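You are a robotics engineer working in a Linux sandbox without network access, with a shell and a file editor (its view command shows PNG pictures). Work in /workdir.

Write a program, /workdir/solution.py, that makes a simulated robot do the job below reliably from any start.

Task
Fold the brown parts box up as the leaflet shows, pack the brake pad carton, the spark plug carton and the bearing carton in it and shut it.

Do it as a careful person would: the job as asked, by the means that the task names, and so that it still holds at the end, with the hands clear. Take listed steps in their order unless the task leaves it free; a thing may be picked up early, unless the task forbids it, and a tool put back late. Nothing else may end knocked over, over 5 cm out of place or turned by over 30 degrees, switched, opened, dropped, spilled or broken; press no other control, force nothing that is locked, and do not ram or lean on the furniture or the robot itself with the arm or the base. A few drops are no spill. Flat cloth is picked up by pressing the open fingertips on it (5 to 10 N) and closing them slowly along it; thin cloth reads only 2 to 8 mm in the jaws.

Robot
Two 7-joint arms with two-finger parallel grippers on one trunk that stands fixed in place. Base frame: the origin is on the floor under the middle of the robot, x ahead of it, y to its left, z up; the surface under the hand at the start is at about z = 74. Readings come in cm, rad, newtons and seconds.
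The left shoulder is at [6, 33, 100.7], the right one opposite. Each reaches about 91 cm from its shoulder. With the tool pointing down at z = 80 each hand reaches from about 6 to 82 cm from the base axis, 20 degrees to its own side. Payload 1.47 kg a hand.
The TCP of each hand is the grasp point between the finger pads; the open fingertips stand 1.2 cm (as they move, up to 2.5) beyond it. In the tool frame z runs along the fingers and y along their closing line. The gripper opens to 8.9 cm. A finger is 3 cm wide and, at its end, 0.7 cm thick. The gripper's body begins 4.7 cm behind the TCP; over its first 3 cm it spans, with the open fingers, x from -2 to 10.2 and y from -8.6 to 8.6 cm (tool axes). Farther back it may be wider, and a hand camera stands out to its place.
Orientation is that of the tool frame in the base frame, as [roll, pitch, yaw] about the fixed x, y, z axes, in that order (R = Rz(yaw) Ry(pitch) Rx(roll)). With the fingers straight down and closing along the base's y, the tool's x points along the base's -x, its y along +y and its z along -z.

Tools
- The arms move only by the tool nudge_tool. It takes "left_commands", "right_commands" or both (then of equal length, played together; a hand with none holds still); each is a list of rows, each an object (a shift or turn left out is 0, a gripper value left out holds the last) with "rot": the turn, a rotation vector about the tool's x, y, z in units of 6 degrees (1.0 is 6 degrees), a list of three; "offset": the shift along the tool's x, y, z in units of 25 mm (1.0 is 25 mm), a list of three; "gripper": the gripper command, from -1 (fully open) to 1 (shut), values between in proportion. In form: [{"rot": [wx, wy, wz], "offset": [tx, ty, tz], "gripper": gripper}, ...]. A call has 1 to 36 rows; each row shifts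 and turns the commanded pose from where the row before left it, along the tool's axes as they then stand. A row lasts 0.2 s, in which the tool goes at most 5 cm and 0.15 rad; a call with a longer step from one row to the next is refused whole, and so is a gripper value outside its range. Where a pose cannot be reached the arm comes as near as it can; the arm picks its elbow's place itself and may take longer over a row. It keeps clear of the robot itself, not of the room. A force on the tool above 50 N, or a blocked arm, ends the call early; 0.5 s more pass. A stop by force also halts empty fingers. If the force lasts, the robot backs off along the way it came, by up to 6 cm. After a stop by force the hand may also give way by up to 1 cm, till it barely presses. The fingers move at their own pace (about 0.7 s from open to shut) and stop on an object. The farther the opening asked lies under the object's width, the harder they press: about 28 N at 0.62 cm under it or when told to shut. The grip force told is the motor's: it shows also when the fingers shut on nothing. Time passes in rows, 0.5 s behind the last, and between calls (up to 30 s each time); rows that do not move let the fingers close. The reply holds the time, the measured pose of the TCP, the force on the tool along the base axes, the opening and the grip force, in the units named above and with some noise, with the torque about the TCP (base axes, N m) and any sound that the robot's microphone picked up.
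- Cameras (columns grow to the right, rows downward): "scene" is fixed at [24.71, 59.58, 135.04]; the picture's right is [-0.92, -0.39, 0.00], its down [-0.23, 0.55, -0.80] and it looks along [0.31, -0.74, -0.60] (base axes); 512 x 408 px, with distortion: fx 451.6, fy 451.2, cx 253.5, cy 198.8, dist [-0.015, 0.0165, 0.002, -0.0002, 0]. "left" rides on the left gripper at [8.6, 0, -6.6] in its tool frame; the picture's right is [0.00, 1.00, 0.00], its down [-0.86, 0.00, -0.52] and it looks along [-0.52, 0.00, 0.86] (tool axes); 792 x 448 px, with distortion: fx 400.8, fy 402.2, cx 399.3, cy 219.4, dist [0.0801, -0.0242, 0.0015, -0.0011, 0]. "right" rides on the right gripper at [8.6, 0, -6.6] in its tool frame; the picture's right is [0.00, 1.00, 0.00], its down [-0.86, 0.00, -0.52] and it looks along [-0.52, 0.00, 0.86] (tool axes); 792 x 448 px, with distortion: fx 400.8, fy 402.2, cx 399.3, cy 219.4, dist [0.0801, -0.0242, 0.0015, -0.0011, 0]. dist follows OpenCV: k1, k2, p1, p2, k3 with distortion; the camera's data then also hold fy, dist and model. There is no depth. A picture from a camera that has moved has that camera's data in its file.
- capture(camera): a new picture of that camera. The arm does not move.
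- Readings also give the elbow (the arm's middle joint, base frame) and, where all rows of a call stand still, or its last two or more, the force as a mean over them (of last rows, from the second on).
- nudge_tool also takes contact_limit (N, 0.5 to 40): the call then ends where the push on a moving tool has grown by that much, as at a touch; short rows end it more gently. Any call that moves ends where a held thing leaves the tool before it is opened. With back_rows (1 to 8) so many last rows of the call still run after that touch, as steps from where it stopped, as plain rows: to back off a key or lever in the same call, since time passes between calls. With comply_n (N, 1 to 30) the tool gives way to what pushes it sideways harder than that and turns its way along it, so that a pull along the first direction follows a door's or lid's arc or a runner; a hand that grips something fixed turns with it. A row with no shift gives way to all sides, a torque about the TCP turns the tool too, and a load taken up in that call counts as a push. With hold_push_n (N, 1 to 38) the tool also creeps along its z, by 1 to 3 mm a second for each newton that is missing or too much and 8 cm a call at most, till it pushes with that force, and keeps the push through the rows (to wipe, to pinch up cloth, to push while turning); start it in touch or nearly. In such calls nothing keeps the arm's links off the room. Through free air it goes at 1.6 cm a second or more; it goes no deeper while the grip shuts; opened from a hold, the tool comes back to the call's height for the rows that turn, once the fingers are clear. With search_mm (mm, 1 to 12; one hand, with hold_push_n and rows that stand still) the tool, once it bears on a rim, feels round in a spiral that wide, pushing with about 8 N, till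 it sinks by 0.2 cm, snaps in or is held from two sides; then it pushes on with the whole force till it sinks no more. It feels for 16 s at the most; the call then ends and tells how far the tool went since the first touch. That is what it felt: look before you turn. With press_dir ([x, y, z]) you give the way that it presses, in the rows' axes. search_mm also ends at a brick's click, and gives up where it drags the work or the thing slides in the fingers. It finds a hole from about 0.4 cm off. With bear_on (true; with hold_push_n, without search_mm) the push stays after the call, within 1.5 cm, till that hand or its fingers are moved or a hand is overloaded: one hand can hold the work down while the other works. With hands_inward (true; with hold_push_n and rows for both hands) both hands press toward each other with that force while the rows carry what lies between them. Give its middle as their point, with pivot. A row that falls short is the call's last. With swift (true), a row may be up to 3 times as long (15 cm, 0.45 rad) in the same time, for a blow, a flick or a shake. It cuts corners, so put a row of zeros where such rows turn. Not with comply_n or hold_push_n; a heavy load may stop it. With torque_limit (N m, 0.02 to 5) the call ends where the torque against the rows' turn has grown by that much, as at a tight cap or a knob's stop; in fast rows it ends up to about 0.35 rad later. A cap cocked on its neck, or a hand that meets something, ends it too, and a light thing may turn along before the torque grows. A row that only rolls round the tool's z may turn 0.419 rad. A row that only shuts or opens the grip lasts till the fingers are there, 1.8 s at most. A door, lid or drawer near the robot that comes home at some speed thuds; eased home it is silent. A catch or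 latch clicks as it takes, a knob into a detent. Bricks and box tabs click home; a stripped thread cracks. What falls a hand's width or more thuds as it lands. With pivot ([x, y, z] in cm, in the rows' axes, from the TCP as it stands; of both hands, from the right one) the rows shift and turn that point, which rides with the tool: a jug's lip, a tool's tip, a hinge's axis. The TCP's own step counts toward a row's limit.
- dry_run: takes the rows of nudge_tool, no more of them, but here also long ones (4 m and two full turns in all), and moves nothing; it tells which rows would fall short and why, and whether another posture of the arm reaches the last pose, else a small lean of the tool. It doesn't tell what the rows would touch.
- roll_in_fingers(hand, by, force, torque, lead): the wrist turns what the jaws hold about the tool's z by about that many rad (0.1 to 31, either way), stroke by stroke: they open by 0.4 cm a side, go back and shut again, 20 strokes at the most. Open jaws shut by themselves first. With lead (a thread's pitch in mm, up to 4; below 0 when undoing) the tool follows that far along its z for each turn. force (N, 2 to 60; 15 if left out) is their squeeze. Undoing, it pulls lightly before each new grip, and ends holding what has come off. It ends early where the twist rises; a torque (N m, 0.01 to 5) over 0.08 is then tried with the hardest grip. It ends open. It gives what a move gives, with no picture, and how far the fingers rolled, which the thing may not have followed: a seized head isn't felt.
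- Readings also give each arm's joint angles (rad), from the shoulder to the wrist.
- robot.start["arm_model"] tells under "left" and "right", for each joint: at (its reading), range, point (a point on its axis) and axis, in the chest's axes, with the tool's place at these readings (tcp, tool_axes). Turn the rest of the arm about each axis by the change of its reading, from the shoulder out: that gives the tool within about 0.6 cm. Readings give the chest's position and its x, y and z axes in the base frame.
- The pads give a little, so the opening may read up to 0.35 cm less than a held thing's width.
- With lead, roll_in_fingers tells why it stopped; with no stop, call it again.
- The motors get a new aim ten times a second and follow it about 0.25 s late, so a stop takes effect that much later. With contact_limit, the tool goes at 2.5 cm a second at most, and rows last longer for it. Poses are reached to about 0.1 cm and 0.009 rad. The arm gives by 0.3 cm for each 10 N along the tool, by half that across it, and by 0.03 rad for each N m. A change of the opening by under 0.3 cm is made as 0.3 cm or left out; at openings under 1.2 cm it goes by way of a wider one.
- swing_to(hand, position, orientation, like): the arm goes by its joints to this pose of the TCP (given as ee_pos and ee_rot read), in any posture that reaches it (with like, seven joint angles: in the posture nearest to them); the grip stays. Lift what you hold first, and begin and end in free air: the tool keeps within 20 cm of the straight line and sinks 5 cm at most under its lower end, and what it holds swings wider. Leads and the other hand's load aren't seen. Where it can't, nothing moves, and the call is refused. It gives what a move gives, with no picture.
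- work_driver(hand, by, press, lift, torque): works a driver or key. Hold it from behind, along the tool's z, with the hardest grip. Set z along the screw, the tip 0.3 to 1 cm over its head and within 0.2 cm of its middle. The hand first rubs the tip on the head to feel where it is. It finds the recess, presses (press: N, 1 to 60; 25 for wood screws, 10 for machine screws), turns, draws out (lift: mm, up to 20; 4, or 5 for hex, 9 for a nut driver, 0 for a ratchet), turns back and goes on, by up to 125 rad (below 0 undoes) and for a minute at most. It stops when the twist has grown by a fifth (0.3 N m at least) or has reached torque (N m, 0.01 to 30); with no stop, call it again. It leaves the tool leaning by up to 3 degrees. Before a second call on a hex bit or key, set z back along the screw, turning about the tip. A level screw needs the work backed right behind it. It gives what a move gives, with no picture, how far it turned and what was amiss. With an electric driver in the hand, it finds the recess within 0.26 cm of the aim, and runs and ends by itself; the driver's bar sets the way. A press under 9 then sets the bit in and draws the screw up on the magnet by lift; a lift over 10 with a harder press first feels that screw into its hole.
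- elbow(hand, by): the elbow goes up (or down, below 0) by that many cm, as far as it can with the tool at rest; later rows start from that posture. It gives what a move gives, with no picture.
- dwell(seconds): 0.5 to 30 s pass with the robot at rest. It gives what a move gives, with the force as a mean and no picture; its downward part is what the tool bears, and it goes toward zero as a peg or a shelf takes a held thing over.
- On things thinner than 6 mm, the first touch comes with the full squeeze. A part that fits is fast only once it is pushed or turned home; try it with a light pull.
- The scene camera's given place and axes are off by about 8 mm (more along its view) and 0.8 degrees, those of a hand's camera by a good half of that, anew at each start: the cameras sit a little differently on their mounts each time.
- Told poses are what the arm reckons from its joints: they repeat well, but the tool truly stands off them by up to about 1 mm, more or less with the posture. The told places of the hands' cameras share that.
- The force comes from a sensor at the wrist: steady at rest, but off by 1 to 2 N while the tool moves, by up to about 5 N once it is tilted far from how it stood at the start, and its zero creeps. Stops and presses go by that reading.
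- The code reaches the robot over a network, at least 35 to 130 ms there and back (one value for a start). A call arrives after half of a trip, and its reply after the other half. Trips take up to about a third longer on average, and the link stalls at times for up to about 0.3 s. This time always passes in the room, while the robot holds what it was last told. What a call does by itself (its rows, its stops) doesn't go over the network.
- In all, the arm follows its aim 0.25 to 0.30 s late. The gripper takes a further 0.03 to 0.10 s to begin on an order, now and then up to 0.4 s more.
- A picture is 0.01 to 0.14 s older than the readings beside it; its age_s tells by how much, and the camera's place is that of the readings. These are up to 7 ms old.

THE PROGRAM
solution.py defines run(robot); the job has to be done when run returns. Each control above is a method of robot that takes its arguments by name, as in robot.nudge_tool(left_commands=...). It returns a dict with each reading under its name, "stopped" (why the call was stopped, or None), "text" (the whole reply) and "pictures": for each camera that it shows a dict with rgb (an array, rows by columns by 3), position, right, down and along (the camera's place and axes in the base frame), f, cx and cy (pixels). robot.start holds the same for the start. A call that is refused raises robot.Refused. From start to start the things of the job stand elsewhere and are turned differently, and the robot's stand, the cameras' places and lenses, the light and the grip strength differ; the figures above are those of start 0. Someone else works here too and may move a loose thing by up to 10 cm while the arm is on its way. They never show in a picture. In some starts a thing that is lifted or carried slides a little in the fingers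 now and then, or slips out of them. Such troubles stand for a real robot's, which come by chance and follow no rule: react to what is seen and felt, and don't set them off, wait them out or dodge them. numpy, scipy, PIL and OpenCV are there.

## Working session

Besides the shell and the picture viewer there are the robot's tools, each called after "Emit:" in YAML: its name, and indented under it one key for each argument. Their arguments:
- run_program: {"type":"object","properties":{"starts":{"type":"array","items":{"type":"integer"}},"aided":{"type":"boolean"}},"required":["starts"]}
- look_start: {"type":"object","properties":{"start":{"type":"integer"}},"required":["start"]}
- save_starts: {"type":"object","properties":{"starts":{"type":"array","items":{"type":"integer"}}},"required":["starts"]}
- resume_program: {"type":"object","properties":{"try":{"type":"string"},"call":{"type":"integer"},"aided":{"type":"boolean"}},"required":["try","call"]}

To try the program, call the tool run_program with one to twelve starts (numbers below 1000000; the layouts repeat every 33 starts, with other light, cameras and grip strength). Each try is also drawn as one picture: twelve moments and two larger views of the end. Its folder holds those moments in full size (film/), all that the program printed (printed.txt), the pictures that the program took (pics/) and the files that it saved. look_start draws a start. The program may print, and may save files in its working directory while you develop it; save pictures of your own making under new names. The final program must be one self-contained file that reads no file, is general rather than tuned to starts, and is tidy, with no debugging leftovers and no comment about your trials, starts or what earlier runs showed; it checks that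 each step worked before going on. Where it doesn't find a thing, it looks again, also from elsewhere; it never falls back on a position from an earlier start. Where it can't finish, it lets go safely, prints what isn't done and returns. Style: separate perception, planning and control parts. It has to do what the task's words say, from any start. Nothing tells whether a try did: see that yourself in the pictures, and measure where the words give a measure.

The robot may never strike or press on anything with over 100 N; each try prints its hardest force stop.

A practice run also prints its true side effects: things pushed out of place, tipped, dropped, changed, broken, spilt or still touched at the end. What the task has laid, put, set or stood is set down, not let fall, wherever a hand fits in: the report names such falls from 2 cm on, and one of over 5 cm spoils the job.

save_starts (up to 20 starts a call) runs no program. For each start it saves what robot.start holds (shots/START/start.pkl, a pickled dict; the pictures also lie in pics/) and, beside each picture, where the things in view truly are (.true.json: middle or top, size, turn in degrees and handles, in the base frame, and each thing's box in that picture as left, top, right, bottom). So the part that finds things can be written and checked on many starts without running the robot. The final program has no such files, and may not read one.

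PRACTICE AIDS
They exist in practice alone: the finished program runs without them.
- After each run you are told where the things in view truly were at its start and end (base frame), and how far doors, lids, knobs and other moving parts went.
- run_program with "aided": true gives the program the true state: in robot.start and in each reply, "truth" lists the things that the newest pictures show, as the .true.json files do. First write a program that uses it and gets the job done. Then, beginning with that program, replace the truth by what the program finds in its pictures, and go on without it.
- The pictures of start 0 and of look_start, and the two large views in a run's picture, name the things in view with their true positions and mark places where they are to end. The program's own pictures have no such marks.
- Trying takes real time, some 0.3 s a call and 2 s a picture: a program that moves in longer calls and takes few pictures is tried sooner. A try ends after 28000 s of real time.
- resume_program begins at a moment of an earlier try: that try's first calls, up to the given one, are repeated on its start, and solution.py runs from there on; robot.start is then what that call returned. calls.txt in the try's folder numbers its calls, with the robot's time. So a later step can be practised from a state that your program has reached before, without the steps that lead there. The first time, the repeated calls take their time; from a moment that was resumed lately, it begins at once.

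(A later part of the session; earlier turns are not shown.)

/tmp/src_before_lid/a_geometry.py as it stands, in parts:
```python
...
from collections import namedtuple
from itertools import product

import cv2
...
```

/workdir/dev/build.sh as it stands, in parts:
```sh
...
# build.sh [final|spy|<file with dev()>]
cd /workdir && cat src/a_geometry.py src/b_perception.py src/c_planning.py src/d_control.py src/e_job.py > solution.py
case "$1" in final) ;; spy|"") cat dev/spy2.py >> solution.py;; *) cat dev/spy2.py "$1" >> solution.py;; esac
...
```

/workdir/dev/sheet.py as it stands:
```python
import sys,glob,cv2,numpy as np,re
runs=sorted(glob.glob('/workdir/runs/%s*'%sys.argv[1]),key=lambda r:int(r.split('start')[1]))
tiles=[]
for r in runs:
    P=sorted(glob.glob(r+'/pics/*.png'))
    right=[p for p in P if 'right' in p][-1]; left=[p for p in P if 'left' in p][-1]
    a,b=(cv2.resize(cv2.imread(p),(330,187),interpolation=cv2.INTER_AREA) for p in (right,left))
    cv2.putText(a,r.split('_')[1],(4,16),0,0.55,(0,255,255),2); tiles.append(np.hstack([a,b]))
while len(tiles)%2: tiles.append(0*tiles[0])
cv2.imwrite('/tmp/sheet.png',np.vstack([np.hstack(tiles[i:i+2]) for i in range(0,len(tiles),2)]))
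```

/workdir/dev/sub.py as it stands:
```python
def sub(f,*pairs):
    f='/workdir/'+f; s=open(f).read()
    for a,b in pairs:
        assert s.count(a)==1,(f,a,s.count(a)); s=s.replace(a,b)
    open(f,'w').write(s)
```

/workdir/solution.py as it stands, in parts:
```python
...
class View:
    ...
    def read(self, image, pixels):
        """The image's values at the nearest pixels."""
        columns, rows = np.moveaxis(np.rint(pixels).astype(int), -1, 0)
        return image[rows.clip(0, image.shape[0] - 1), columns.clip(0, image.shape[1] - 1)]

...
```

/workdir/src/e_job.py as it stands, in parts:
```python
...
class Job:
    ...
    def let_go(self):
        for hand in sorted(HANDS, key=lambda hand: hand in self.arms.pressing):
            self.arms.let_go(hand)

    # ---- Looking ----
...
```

View /tmp/tiles.png

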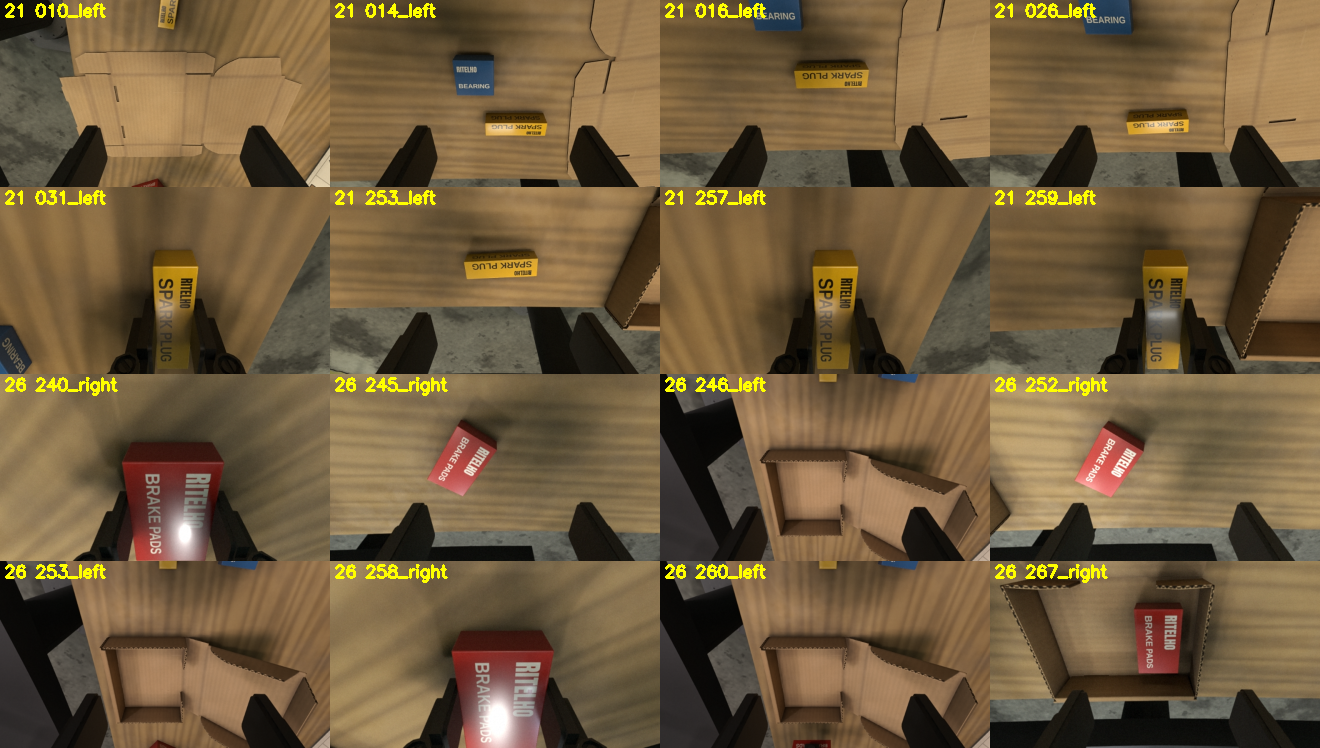

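Emit:
run_program:
  starts: [27,28,29,30,31,32]
  aided: false

```text
start 27: the program ran to its end; ended at 619 s after 242 calls; force stops 0; side effects: none; picture: runs/057_start27/film.png
truly, at the start (base frame, cm): brown parts box middle [49.0, 4.0, 74.1], turned -107.0 degrees; brake pad carton middle [45.6, -27.8, 75.3], turned 172.0 degrees; brown parts box inside top [49.1, 3.9, 74.3], turned -107.0 degrees; spark plug carton middle [43.7, 25.3, 75.2], turned -143.0 degrees; bearing carton middle [54.3, 25.9, 75.0], turned -92.0 degrees; brown parts box right side middle [45.6, -6.8, 74.1], turned to 0.0 degrees (shut 90.0, open 0.0); brown parts box right back ear middle [54.4, -9.6, 74.1], turned to 0.0 degrees (shut 90.0, open 0.0); brown parts box right front ear middle [36.5, -4.0, 74.1], turned to -0.0 degrees (shut 90.0, open 0.0); brown parts box left front ear middle [43.2, 17.6, 74.1], turned to -0.0 degrees (shut 90.0, open 0.0); brown parts box right lid wing middle [63.5, -11.3, 74.1], turned to 0.0 degrees (shut 90.0, open 0.0); brown parts box left side middle [52.3, 14.8, 74.1], turned to 0.0 degrees (shut 90.0, open 0.0); brown parts box inner wall middle [35.4, 8.2, 74.1], turned to 0.0 degrees (shut 90.0, open 0.0); brown parts box wall top middle [37.7, 7.5, 74.1], turned to -0.0 degrees (shut 90.0, open 0.0); brown parts box back wall middle [57.9, 1.2, 74.1], turned to -0.0 degrees (shut 90.0, open 0.0); brown parts box front wall middle [40.1, 6.8, 74.1], turned to -0.0 degrees (shut 90.0, open 0.0); brown parts box lid middle [66.3, -1.4, 74.1], turned to 0.0 degrees (shut 90.0, open 0.0)
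truly, at the end (base frame, cm): brown parts box middle [40.4, 0.3, 74.1], turned -90.0 degrees; brown parts box right lid wing middle [40.8, -8.4, 76.8], turned to 90.8 degrees (shut 90.0, open 0.0); brown parts box left lid wing middle [40.9, 9.0, 76.8], turned to 88.9 degrees (shut 90.0, open 0.0); brown parts box right side middle [40.4, -8.9, 76.3], turned to 89.7 degrees (shut 90.0, open 0.0); brown parts box left side middle [40.5, 9.4, 76.3], turned to 89.8 degrees (shut 90.0, open 0.0); brown parts box lid middle [41.1, 0.3, 78.4], turned to 93.0 degrees (shut 90.0, open 0.0); brown parts box back wall middle [47.7, 0.2, 76.3], turned to 87.1 degrees (shut 90.0, open 0.0); brown parts box wall top middle [33.6, 0.3, 78.5], turned to 81.5 degrees (shut 90.0, open 0.0); brown parts box lid flap middle [34.4, 0.3, 76.7], turned to 86.4 degrees (shut 90.0, open 0.0); brown parts box inner wall middle [34.0, 0.3, 76.4], turned to 97.4 degrees (shut 90.0, open 0.0); brown parts box front wall middle [33.3, 0.3, 76.3], turned to 89.4 degrees (shut 90.0, open 0.0)
truly, parts that move: brown parts box right side turns from 90 (shut) to 0 (open) degrees: 0 at the start, 0 to 155.2 on the way, 89.7 at the end; brown parts box right back ear turns from 90 (shut) to 0 (open) degrees: 0 at the start, -57.1 to 172.1 on the way, 90.1 at the end; brown parts box right front ear turns from 90 (shut) to 0 (open) degrees: -0 at the start, -57.1 to 148 on the way, 89.5 at the end; brown parts box left front ear turns from 90 (shut) to 0 (open) degrees: -0 at the start, -52 to 148.3 on the way, 89.5 at the end; brown parts box right lid wing turns from 90 (shut) to 0 (open) degrees: 0 at the start, 0 to 169.6 on the way, 90.8 at the end; brown parts box left side turns from 90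 (shut) to 0 (open) degrees: 0 at the start, 0 to 153.7 on the way, 89.8 at the end; brown parts box inner wall turns from 90 (shut) to 0 (open) degrees: 0 at the start, 0 to 108.8 on the way, 97.4 at the end; brown parts box wall top turns from 90 (shut) to 0 (open) degrees: -0 at the start, -0 to 98.6 on the way, 81.5 at the end
The box is folded, packed and shut.

start 28: the program ran to its end; ended at 666 s after 264 calls; force stops 0; side effects: none; picture: runs/057_start28/film.png
truly, at the start (base frame, cm): brown parts box middle [47.5, 6.2, 74.1], turned -109.0 degrees; brake pad carton middle [43.9, -20.0, 75.3], turned 115.0 degrees; brown parts box inside top [47.6, 6.2, 74.3], turned -109.0 degrees; spark plug carton middle [43.3, 31.7, 75.2], turned -65.0 degrees; bearing carton middle [53.7, 28.9, 75.0], turned -80.0 degrees; brown parts box right side middle [43.8, -4.5, 74.1], turned to 0.0 degrees (shut 90.0, open 0.0); brown parts box right back ear middle [52.6, -7.4, 74.1], turned to 0.0 degrees (shut 90.0, open 0.0); brown parts box right front ear middle [34.8, -1.3, 74.1], turned to -0.0 degrees (shut 90.0, open 0.0); brown parts box right lid wing middle [61.5, -9.5, 74.1], turned to 0.0 degrees (shut 90.0, open 0.0); brown parts box back wall middle [56.3, 3.2, 74.1], turned to -0.0 degrees (shut 90.0, open 0.0); brown parts box left front ear middle [42.1, 20.0, 74.1], turned to -0.0 degrees (shut 90.0, open 0.0); brown parts box front wall middle [38.7, 9.3, 74.1], turned to -0.0 degrees (shut 90.0, open 0.0); brown parts box lid middle [64.6, 0.4, 74.1], turned to 0.0 degrees (shut 90.0, open 0.0); brown parts box wall top middle [36.3, 10.1, 74.1], turned to -0.0 degrees (shut 90.0, open 0.0); brown parts box left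 side middle [51.2, 16.9, 74.1], turned to 0.0 degrees (shut 90.0, open 0.0); brown parts box inner wall middle [34.0, 10.9, 74.1], turned to 0.0 degrees (shut 90.0, open 0.0)
truly, at the end (base frame, cm): brown parts box middle [40.3, 0.7, 74.1], turned -89.0 degrees; brown parts box right lid wing middle [41.0, -8.0, 76.7], turned to 89.6 degrees (shut 90.0, open 0.0); brown parts box left lid wing middle [40.6, 9.4, 76.7], turned to 87.9 degrees (shut 90.0, open 0.0); brown parts box right side middle [40.5, -8.5, 76.3], turned to 89.6 degrees (shut 90.0, open 0.0); brown parts box left side middle [40.1, 9.8, 76.3], turned to 89.6 degrees (shut 90.0, open 0.0); brown parts box lid middle [41.0, 0.7, 78.4], turned to 93.7 degrees (shut 90.0, open 0.0); brown parts box back wall middle [47.6, 0.8, 76.3], turned to 87.1 degrees (shut 90.0, open 0.0); brown parts box wall top middle [33.5, 0.5, 78.5], turned to 82.5 degrees (shut 90.0, open 0.0); brown parts box lid flap middle [34.3, 0.5, 76.5], turned to 85.8 degrees (shut 90.0, open 0.0); brown parts box inner wall middle [33.8, 0.5, 76.4], turned to 96.5 degrees (shut 90.0, open 0.0); brown parts box front wall middle [33.1, 0.5, 76.3], turned to 89.4 degrees (shut 90.0, open 0.0)
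truly, parts that move: brown parts box right side turns from 90 (shut) to 0 (open) degrees: 0 at the start, 0 to 158.8 on the way, 89.6 at the end; brown parts box right back ear turns from 90 (shut) to 0 (open) degrees: 0 at the start, -70.4 to 172.1 on the way, 89.3 at the end; brown parts box right front ear turns from 90 (shut) to 0 (open) degrees: -0 at the start, -70.5 to 147.5 on the way, 89.5 at the end; brown parts box right lid wing turns from 90 (shut) to 0 (open) degrees: 0 at the start, 0 to 167.5 on the way, 89.6 at the end; brown parts box back wall turns from 90 (shut) to 0 (open) degrees: -0 at the start, -0.2 to 90.7 on the way, 87.1 at the end; brown parts box left front ear turns from 90 (shut) to 0 (open) degrees: -0 at the start, -48.2 to 150.4 on the way, 89.5 at the end; brown parts box front wall turns from 90 (shut) to 0 (open) degrees: -0 at the start, -0 to 90.6 on the way, 89.4 at the end; brown parts box lid turns from 90 (shut) to 0 (open) degrees: 0 at the start, -0.2 to 93.7 on the way, 93.7 at the end
The box is folded, packed and shut.

start 29: the program ran to its end; ended at 758 s after 306 calls; force stops 0; side effects: none; picture: runs/057_start29/film.png
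truly, at the start (base frame, cm): brown parts box middle [55.8, -4.8, 74.1], turned -98.0 degrees; brake pad carton middle [60.2, -31.0, 75.3], turned 3.0 degrees; brown parts box inside top [56.0, -4.8, 74.3], turned -98.0 degrees; spark plug carton middle [51.7, 17.3, 75.2], turned -99.0 degrees; bearing carton middle [61.7, 17.1, 75.0], turned -74.0 degrees; brown parts box left front ear middle [47.9, 7.7, 74.1], turned to -0.0 degrees (shut 90.0, open 0.0); brown parts box left side middle [57.4, 6.4, 74.1], turned to 0.0 degrees (shut 90.0, open 0.0); brown parts box inner wall middle [41.7, -2.9, 74.1], turned to -0.0 degrees (shut 90.0, open 0.0); brown parts box wall top middle [44.1, -3.2, 74.1], turned to -0.0 degrees (shut 90.0, open 0.0); brown parts box front wall middle [46.6, -3.5, 74.1], turned to -0.0 degrees (shut 90.0, open 0.0); brown parts box right front ear middle [44.9, -14.7, 74.1], turned to -0.0 degrees (shut 90.0, open 0.0); brown parts box left back ear middle [66.6, 5.1, 74.1], turned to 0.0 degrees (shut 90.0, open 0.0); brown parts box right side middle [54.3, -16.0, 74.1], turned to 0.0 degrees (shut 90.0, open 0.0); brown parts box back wall middle [65.1, -6.1, 74.1], turned to -0.0 degrees (shut 90.0, open 0.0); brown parts box right back ear middle [63.5, -17.2, 74.1], turned to 0.0 degrees (shut 90.0, open 0.0); brown parts box left lid wing middle [75.5, 2.9, 74.1], turned to 0.0 degrees (shut 90.0, open 0.0)
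truly, at the end (base frame, cm): brown parts box middle [47.8, 0.3, 74.1], turned -90.0 degrees; brown parts box right lid wing middle [48.2, -8.4, 76.8], turned to 88.4 degrees (shut 90.0, open 0.0); brown parts box left lid wing middle [48.2, 9.1, 76.8], turned to 87.5 degrees (shut 90.0, open 0.0); brown parts box right side middle [47.8, -8.9, 76.3], turned to 89.7 degrees (shut 90.0, open 0.0); brown parts box left side middle [47.8, 9.5, 76.3], turned to 89.8 degrees (shut 90.0, open 0.0); brown parts box lid middle [48.5, 0.3, 78.4], turned to 92.8 degrees (shut 90.0, open 0.0); brown parts box back wall middle [55.1, 0.3, 76.3], turned to 87.3 degrees (shut 90.0, open 0.0); brown parts box wall top middle [40.9, 0.3, 78.5], turned to 81.9 degrees (shut 90.0, open 0.0); brown parts box lid flap middle [41.8, 0.3, 76.7], turned to 86.7 degrees (shut 90.0, open 0.0); brown parts box inner wall middle [41.3, 0.3, 76.4], turned to 97.1 degrees (shut 90.0, open 0.0); brown parts box front wall middle [40.6, 0.3, 76.3], turned to 89.4 degrees (shut 90.0, open 0.0)
truly, parts that move: brown parts box left front ear turns from 90 (shut) to 0 (open) degrees: -0 at the start, -52.1 to 149.3 on the way, 89.5 at the end; brown parts box left side turns from 90 (shut) to 0 (open) degrees: 0 at the start, 0 to 153.7 on the way, 89.8 at the end; brown parts box inner wall turns from 90 (shut) to 0 (open) degrees: -0 at the start, -0 to 108.6 on the way, 97.1 at the end; brown parts box wall top turns from 90 (shut) to 0 (open) degrees: -0 at the start, -0 to 98.3 on the way, 81.9 at the end; brown parts box front wall turns from 90 (shut) to 0 (open) degrees: -0 at the start, -0 to 90.7 on the way, 89.4 at the end; brown parts box right front ear turns from 90 (shut) to 0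 (open) degrees: -0 at the start, -50.2 to 149.6 on the way, 89.5 at the end; brown parts box left back ear turns from 90 (shut) to 0 (open) degrees: 0 at the start, -52.1 to 172.1 on the way, 91.2 at the end; brown parts box right side turns from 90 (shut) to 0 (open) degrees: 0 at the start, 0 to 153.1 on the way, 89.7 at the end
Setback: it slipped out of the left hand.
Setback: it slipped out of the left hand.
The box is folded, packed and shut.

start 30: the program ran to its end; ended at 681 s after 270 calls; force stops 0; side effects: none; picture: runs/057_start30/film.png
truly, at the start (base frame, cm): brown parts box middle [53.8, -15.5, 74.1], turned -84.0 degrees; brake pad carton middle [50.4, -35.0, 75.3], turned -31.0 degrees; brown parts box inside top [54.0, -15.4, 74.3], turned -84.0 degrees; spark plug carton middle [48.5, 8.7, 75.2], turned -151.0 degrees; bearing carton middle [58.4, 15.7, 75.0], turned -80.0 degrees; brown parts box right front ear middle [45.4, -27.7, 74.1], turned to -0.0 degrees (shut 90.0, open 0.0); brown parts box left front ear middle [43.2, -5.2, 74.1], turned to -0.0 degrees (shut 90.0, open 0.0); brown parts box inner wall middle [39.6, -16.9, 74.1], turned to 0.0 degrees (shut 90.0, open 0.0); brown parts box left side middle [52.6, -4.2, 74.1], turned to 0.0 degrees (shut 90.0, open 0.0); brown parts box wall top middle [42.0, -16.7, 74.1], turned to -0.0 degrees (shut 90.0, open 0.0); brown parts box front wall middle [44.5, -16.4, 74.1], turned to -0.0 degrees (shut 90.0, open 0.0); brown parts box right side middle [54.9, -26.7, 74.1], turned to 0.0 degrees (shut 90.0, open 0.0); brown parts box left back ear middle [61.9, -3.3, 74.1], turned to 0.0 degrees (shut 90.0, open 0.0); brown parts box right back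 ear middle [64.1, -25.7, 74.1], turned to 0.0 degrees (shut 90.0, open 0.0); brown parts box left lid wing middle [71.0, -3.3, 74.1], turned to 0.0 degrees (shut 90.0, open 0.0); brown parts box back wall middle [63.1, -14.5, 74.1], turned to -0.0 degrees (shut 90.0, open 0.0)
truly, at the end (base frame, cm): brown parts box middle [43.6, -0.2, 74.1], turned -89.0 degrees; brown parts box right lid wing middle [44.2, -9.0, 76.8], turned to 88.5 degrees (shut 90.0, open 0.0); brown parts box left lid wing middle [43.9, 8.5, 76.8], turned to 87.8 degrees (shut 90.0, open 0.0); brown parts box right side middle [43.7, -9.4, 76.3], turned to 90.1 degrees (shut 90.0, open 0.0); brown parts box left side middle [43.5, 8.9, 76.3], turned to 90.0 degrees (shut 90.0, open 0.0); brown parts box lid middle [44.3, -0.2, 78.4], turned to 93.0 degrees (shut 90.0, open 0.0); brown parts box back wall middle [50.9, -0.1, 76.3], turned to 87.1 degrees (shut 90.0, open 0.0); brown parts box wall top middle [36.8, -0.3, 78.5], turned to 83.5 degrees (shut 90.0, open 0.0); brown parts box lid flap middle [37.6, -0.3, 76.7], turned to 86.4 degrees (shut 90.0, open 0.0); brown parts box inner wall middle [37.1, -0.3, 76.4], turned to 95.5 degrees (shut 90.0, open 0.0); brown parts box front wall middle [36.4, -0.3, 76.3], turned to 89.3 degrees (shut 90.0, open 0.0)
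truly, parts that move: brown parts box right front ear turns from 90 (shut) to 0 (open) degrees: -0 at the start, -57.4 to 149.5 on the way, 89.5 at the end; brown parts box left front ear turns from 90 (shut) to 0 (open) degrees: -0 at the start, -43.7 to 148 on the way, 89.5 at the end; brown parts box inner wall turns from 90 (shut) to 0 (open) degrees: 0 at the start, 0 to 108.2 on the way, 95.5 at the end; brown parts box left side turns from 90 (shut) to 0 (open) degrees: 0 at the start, 0 to 151.3 on the way, 90 at the end; brown parts box wall top turns from 90 (shut) to 0 (open) degrees: -0 at the start, -0 to 98.4 on the way, 83.5 at the end; brown parts box front wall turns from 90 (shut) to 0 (open) degrees: -0 at the start, -0 to 90.6 on the way, 89.3 at the end; brown parts box right side turns from 90 (shut) to 0 (open) degrees: 0 at the start, 0 to 155.3 on the way, 90.1 at the end; brown parts box left back ear turns from 90 (shut) to 0 (open) degrees: 0 at the start, -43.7 to 172.1 on the way, 90.1 at the end
The box is folded, packed and shut.

start 31: the program ran to its end; ended at 678 s after 268 calls; force stops 0; side effects: none; picture: runs/057_start31/film.png
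truly, at the start (base frame, cm): brown parts box middle [57.5, -4.7, 74.1], turned -92.0 degrees; brake pad carton middle [58.1, -23.2, 75.3], turned -136.0 degrees; brown parts box inside top [57.6, -4.7, 74.3], turned -92.0 degrees; spark plug carton middle [51.6, 25.0, 75.2], turned -86.0 degrees; bearing carton middle [63.2, 27.3, 75.0], turned -109.0 degrees; brown parts box right front ear middle [47.6, -15.7, 74.1], turned to -0.0 degrees (shut 90.0, open 0.0); brown parts box right side middle [57.2, -16.0, 74.1], turned to 0.0 degrees (shut 90.0, open 0.0); brown parts box front wall middle [48.1, -4.4, 74.1], turned to -0.0 degrees (shut 90.0, open 0.0); brown parts box wall top middle [45.6, -4.3, 74.1], turned to -0.0 degrees (shut 90.0, open 0.0); brown parts box inner wall middle [43.2, -4.3, 74.1], turned to 0.0 degrees (shut 90.0, open 0.0); brown parts box right back ear middle [66.4, -16.2, 74.1], turned to 0.0 degrees (shut 90.0, open 0.0); brown parts box back wall middle [66.8, -4.9, 74.1], turned to -0.0 degrees (shut 90.0, open 0.0); brown parts box left front ear middle [48.2, 6.9, 74.1], turned to -0.0 degrees (shut 90.0, open 0.0); brown parts box right lid wing middle [75.6, -15.5, 74.1], turned to 0.0 degrees (shut 90.0, open 0.0); brown parts box left side middle [57.8, 6.7, 74.1], turned to 0.0 degrees (shut 90.0, open 0.0); brown parts box lid middle [75.6, -5.1, 74.1], turned to 0.0 degrees (shut 90.0, open 0.0)
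truly, at the end (base frame, cm): brown parts box middle [48.2, 0.3, 74.1], turned -89.0 degrees; brown parts box right lid wing middle [48.8, -8.4, 76.8], turned to 88.8 degrees (shut 90.0, open 0.0); brown parts box left lid wing middle [48.4, 9.1, 76.8], turned to 87.5 degrees (shut 90.0, open 0.0); brown parts box right side middle [48.4, -8.8, 76.3], turned to 90.0 degrees (shut 90.0, open 0.0); brown parts box left side middle [48.0, 9.5, 76.3], turned to 89.7 degrees (shut 90.0, open 0.0); brown parts box lid middle [48.9, 0.3, 78.4], turned to 93.1 degrees (shut 90.0, open 0.0); brown parts box back wall middle [55.4, 0.5, 76.3], turned to 87.2 degrees (shut 90.0, open 0.0); brown parts box wall top middle [41.3, 0.2, 78.5], turned to 81.4 degrees (shut 90.0, open 0.0); brown parts box lid flap middle [42.1, 0.2, 76.7], turned to 86.4 degrees (shut 90.0, open 0.0); brown parts box inner wall middle [41.7, 0.2, 76.4], turned to 97.5 degrees (shut 90.0, open 0.0); brown parts box front wall middle [41.0, 0.2, 76.3], turned to 89.4 degrees (shut 90.0, open 0.0)
truly, parts that move: brown parts box right front ear turns from 90 (shut) to 0 (open) degrees: -0 at the start, -44.5 to 148.9 on the way, 89.5 at the end; brown parts box right side turns from 90 (shut) to 0 (open) degrees: 0 at the start, 0 to 151.4 on the way, 90 at the end; brown parts box front wall turns from 90 (shut) to 0 (open) degrees: -0 at the start, -0 to 90.7 on the way, 89.4 at the end; brown parts box wall top turns from 90 (shut) to 0 (open) degrees: -0 at the start, -0 to 98.5 on the way, 81.4 at the end; brown parts box inner wall turns from 90 (shut) to 0 (open) degrees: 0 at the start, 0 to 109.6 on the way, 97.5 at the end; brown parts box right back ear turns from 90 (shut) to 0 (open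) degrees: 0 at the start, -44.4 to 172.1 on the way, 90.3 at the end; brown parts box back wall turns from 90 (shut) to 0 (open) degrees: -0 at the start, -0.3 to 90.7 on the way, 87.2 at the end; brown parts box left front ear turns from 90 (shut) to 0 (open) degrees: -0 at the start, -45.3 to 148.8 on the way, 89.5 at the end
The box is folded, packed and shut.

start 32: the program ran to its end; ended at 678 s after 269 calls; force stops 0; side effects: none; picture: runs/057_start32/film.png
truly, at the start (base frame, cm): brown parts box middle [46.6, 0.3, 74.1], turned -77.0 degrees; brake pad carton middle [47.5, -20.2, 75.3], turned 2.0 degrees; brown parts box inside top [46.8, 0.3, 74.3], turned -77.0 degrees; spark plug carton middle [43.1, 22.9, 75.2], turned 143.0 degrees; bearing carton middle [52.6, 29.0, 75.0], turned -84.0 degrees; brown parts box right front ear middle [39.8, -12.8, 74.1], turned to -0.0 degrees (shut 90.0, open 0.0); brown parts box right side middle [49.1, -10.8, 74.1], turned to 0.0 degrees (shut 90.0, open 0.0); brown parts box front wall middle [37.5, -1.8, 74.1], turned to -0.0 degrees (shut 90.0, open 0.0); brown parts box wall top middle [35.1, -2.3, 74.1], turned to -0.0 degrees (shut 90.0, open 0.0); brown parts box right back ear middle [58.1, -8.7, 74.1], turned to 0.0 degrees (shut 90.0, open 0.0); brown parts box left side middle [44.1, 11.3, 74.1], turned to 0.0 degrees (shut 90.0, open 0.0); brown parts box inner wall middle [32.7, -2.9, 74.1], turned to 0.0 degrees (shut 90.0, open 0.0); brown parts box left front ear middle [34.8, 9.2, 74.1], turned to -0.0 degrees (shut 90.0, open 0.0); brown parts box left back ear middle [53.2, 13.3, 74.1], turned to 0.0 degrees (shut 90.0, open 0.0); brown parts box back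 wall middle [55.7, 2.3, 74.1], turned to -0.0 degrees (shut 90.0, open 0.0); brown parts box right lid wing middle [66.8, -5.8, 74.1], turned to 0.0 degrees (shut 90.0, open 0.0)
truly, at the end (base frame, cm): brown parts box middle [40.0, 0.0, 74.1], turned -91.0 degrees; brown parts box right lid wing middle [40.3, -8.8, 76.9], turned to 87.5 degrees (shut 90.0, open 0.0); brown parts box left lid wing middle [40.5, 8.7, 76.9], turned to 88.5 degrees (shut 90.0, open 0.0); brown parts box left side middle [40.1, 9.2, 76.3], turned to 89.8 degrees (shut 90.0, open 0.0); brown parts box right side middle [39.9, -9.1, 76.3], turned to 90.0 degrees (shut 90.0, open 0.0); brown parts box lid middle [40.7, 0.0, 78.5], turned to 92.7 degrees (shut 90.0, open 0.0); brown parts box back wall middle [47.3, -0.1, 76.3], turned to 87.0 degrees (shut 90.0, open 0.0); brown parts box wall top middle [33.1, 0.1, 78.5], turned to 82.7 degrees (shut 90.0, open 0.0); brown parts box lid flap middle [34.0, 0.1, 76.8], turned to 86.7 degrees (shut 90.0, open 0.0); brown parts box inner wall middle [33.5, 0.1, 76.4], turned to 96.3 degrees (shut 90.0, open 0.0); brown parts box front wall middle [32.8, 0.1, 76.3], turned to 89.4 degrees (shut 90.0, open 0.0)
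truly, parts that move: brown parts box right front ear turns from 90 (shut) to 0 (open) degrees: -0 at the start, -72.5 to 149.1 on the way, 89.5 at the end; brown parts box right side turns from 90 (shut) to 0 (open) degrees: 0 at the start, 0 to 159.4 on the way, 90 at the end; brown parts box front wall turns from 90 (shut) to 0 (open) degrees: -0 at the start, -0 to 90.7 on the way, 89.4 at the end; brown parts box wall top turns from 90 (shut) to 0 (open) degrees: -0 at the start, -0 to 98.4 on the way, 82.7 at the end; brown parts box right back ear turns from 90 (shut) to 0 (open) degrees: 0 at the start, -72.4 to 172.1 on the way, 89.3 at the end; brown parts box left side turns from 90 (shut) to 0 (open) degrees: 0 at the start, 0 to 155.3 on the way, 89.8 at the end; brown parts box inner wall turns from 90 (shut) to 0 (open) degrees: 0 at the start, 0 to 109.8 on the way, 96.3 at the end; brown parts box left front ear turns from 90 (shut) to 0 (open) degrees: -0 at the start, -57.3 to 150.1 on the way, 89.5 at the end
The box is folded, packed and shut.
```

```bash
cd /workdir; cp solution.py /workdir/dev/solution_13of13.py; python3 dev/sheet.py 057; cat runs/057_start29/printed.txt; grep -c . runs/057_start29/calls.txt
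```

```text
Setback: it slipped out of the left hand.
Setback: it slipped out of the left hand.
The box is folded, packed and shut.
306
```

View /tmp/sheet.png

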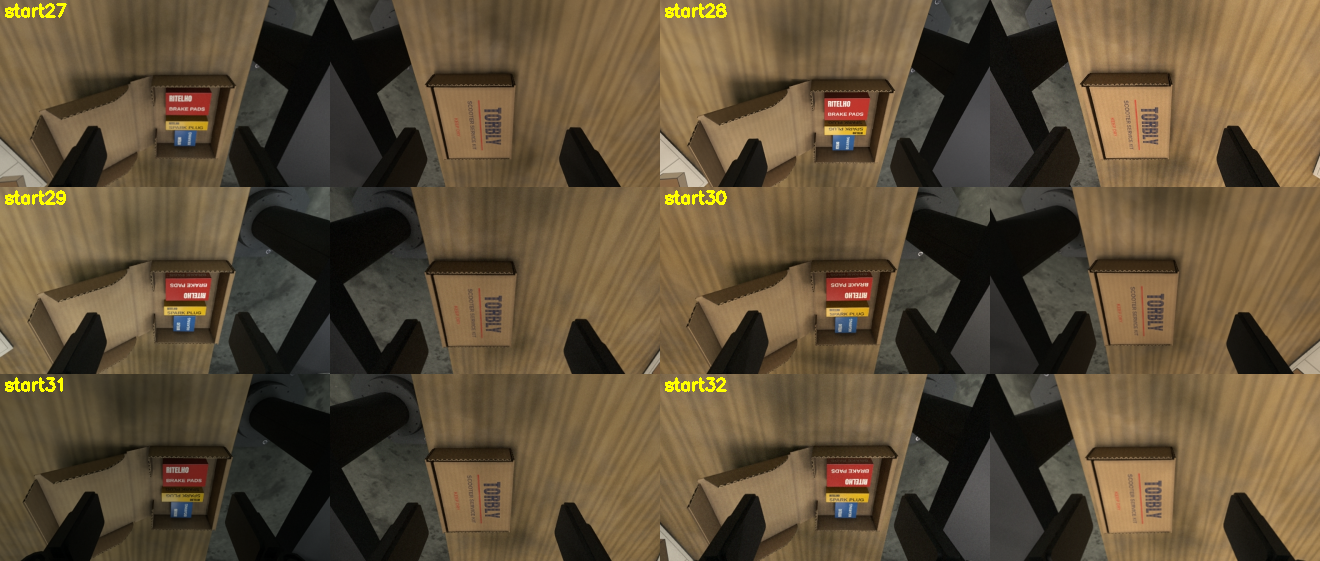

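```bash
cd /workdir; python3 - <<'E'
exec(open('dev/sub.py').read())
sub('src/e_job.py',("""            self.arms.let_go(hand)
""","""            with suppress(Setback):
                self.arms.let_go(hand)
"""))
sub('src/a_geometry.py',("from itertools import product\n","from contextlib import suppress\nfrom itertools import product\n"))
E
dev/build.sh final; diff solution.py dev/solution_13of13.py; python3 dev/mock.py 5 | tail -2; for s in 1 2 3 4 5 6 7 8; do python3 dev/mock.py $s flaky $s 2>&1 | tail -2 | cut -c1-110 | tr '\n' ' '; echo; done
python3 - <<'E'
import ast,re
src=open('/workdir/solution.py').read(); t=ast.parse(src)
names=set()
for n in ast.walk(t):
    if isinstance(n,(ast.FunctionDef,ast.ClassDef)): names.add(n.name)
for n in t.body:
    if isinstance(n,ast.Assign):
        for x in ast.walk(n):
            if isinstance(x,ast.Name) and isinstance(x.ctx,ast.Store): names.add(x.id)
    if isinstance(n,(ast.Import,ast.ImportFrom)):
        for a in n.names: names.add(a.asname or a.name)
print('unused:',[n for n in names if len(re.findall(r'\b%s\b'%n,src))<2], len(src.splitlines()))
E
```

```text
8d7
< from contextlib import suppress
1339,1340c1338
<             with suppress(Setback):
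<                 self.arms.let_go(hand)
---
>             self.arms.let_go(hand)
The box is folded, packed and shut.
calls 228
                              ~~~~~^^^^^^^^^^^^^ ValueError: could not convert string to float: 'flaky' 
                              ~~~~~^^^^^^^^^^^^^ ValueError: could not convert string to float: 'flaky' 
                              ~~~~~^^^^^^^^^^^^^ ValueError: could not convert string to float: 'flaky' 
                              ~~~~~^^^^^^^^^^^^^ ValueError: could not convert string to float: 'flaky' 
                              ~~~~~^^^^^^^^^^^^^ ValueError: could not convert string to float: 'flaky' 
                              ~~~~~^^^^^^^^^^^^^ ValueError: could not convert string to float: 'flaky' 
                              ~~~~~^^^^^^^^^^^^^ ValueError: could not convert string to float: 'flaky' 
                              ~~~~~^^^^^^^^^^^^^ ValueError: could not convert string to float: 'flaky' 
unused: ['run'] 1745
```

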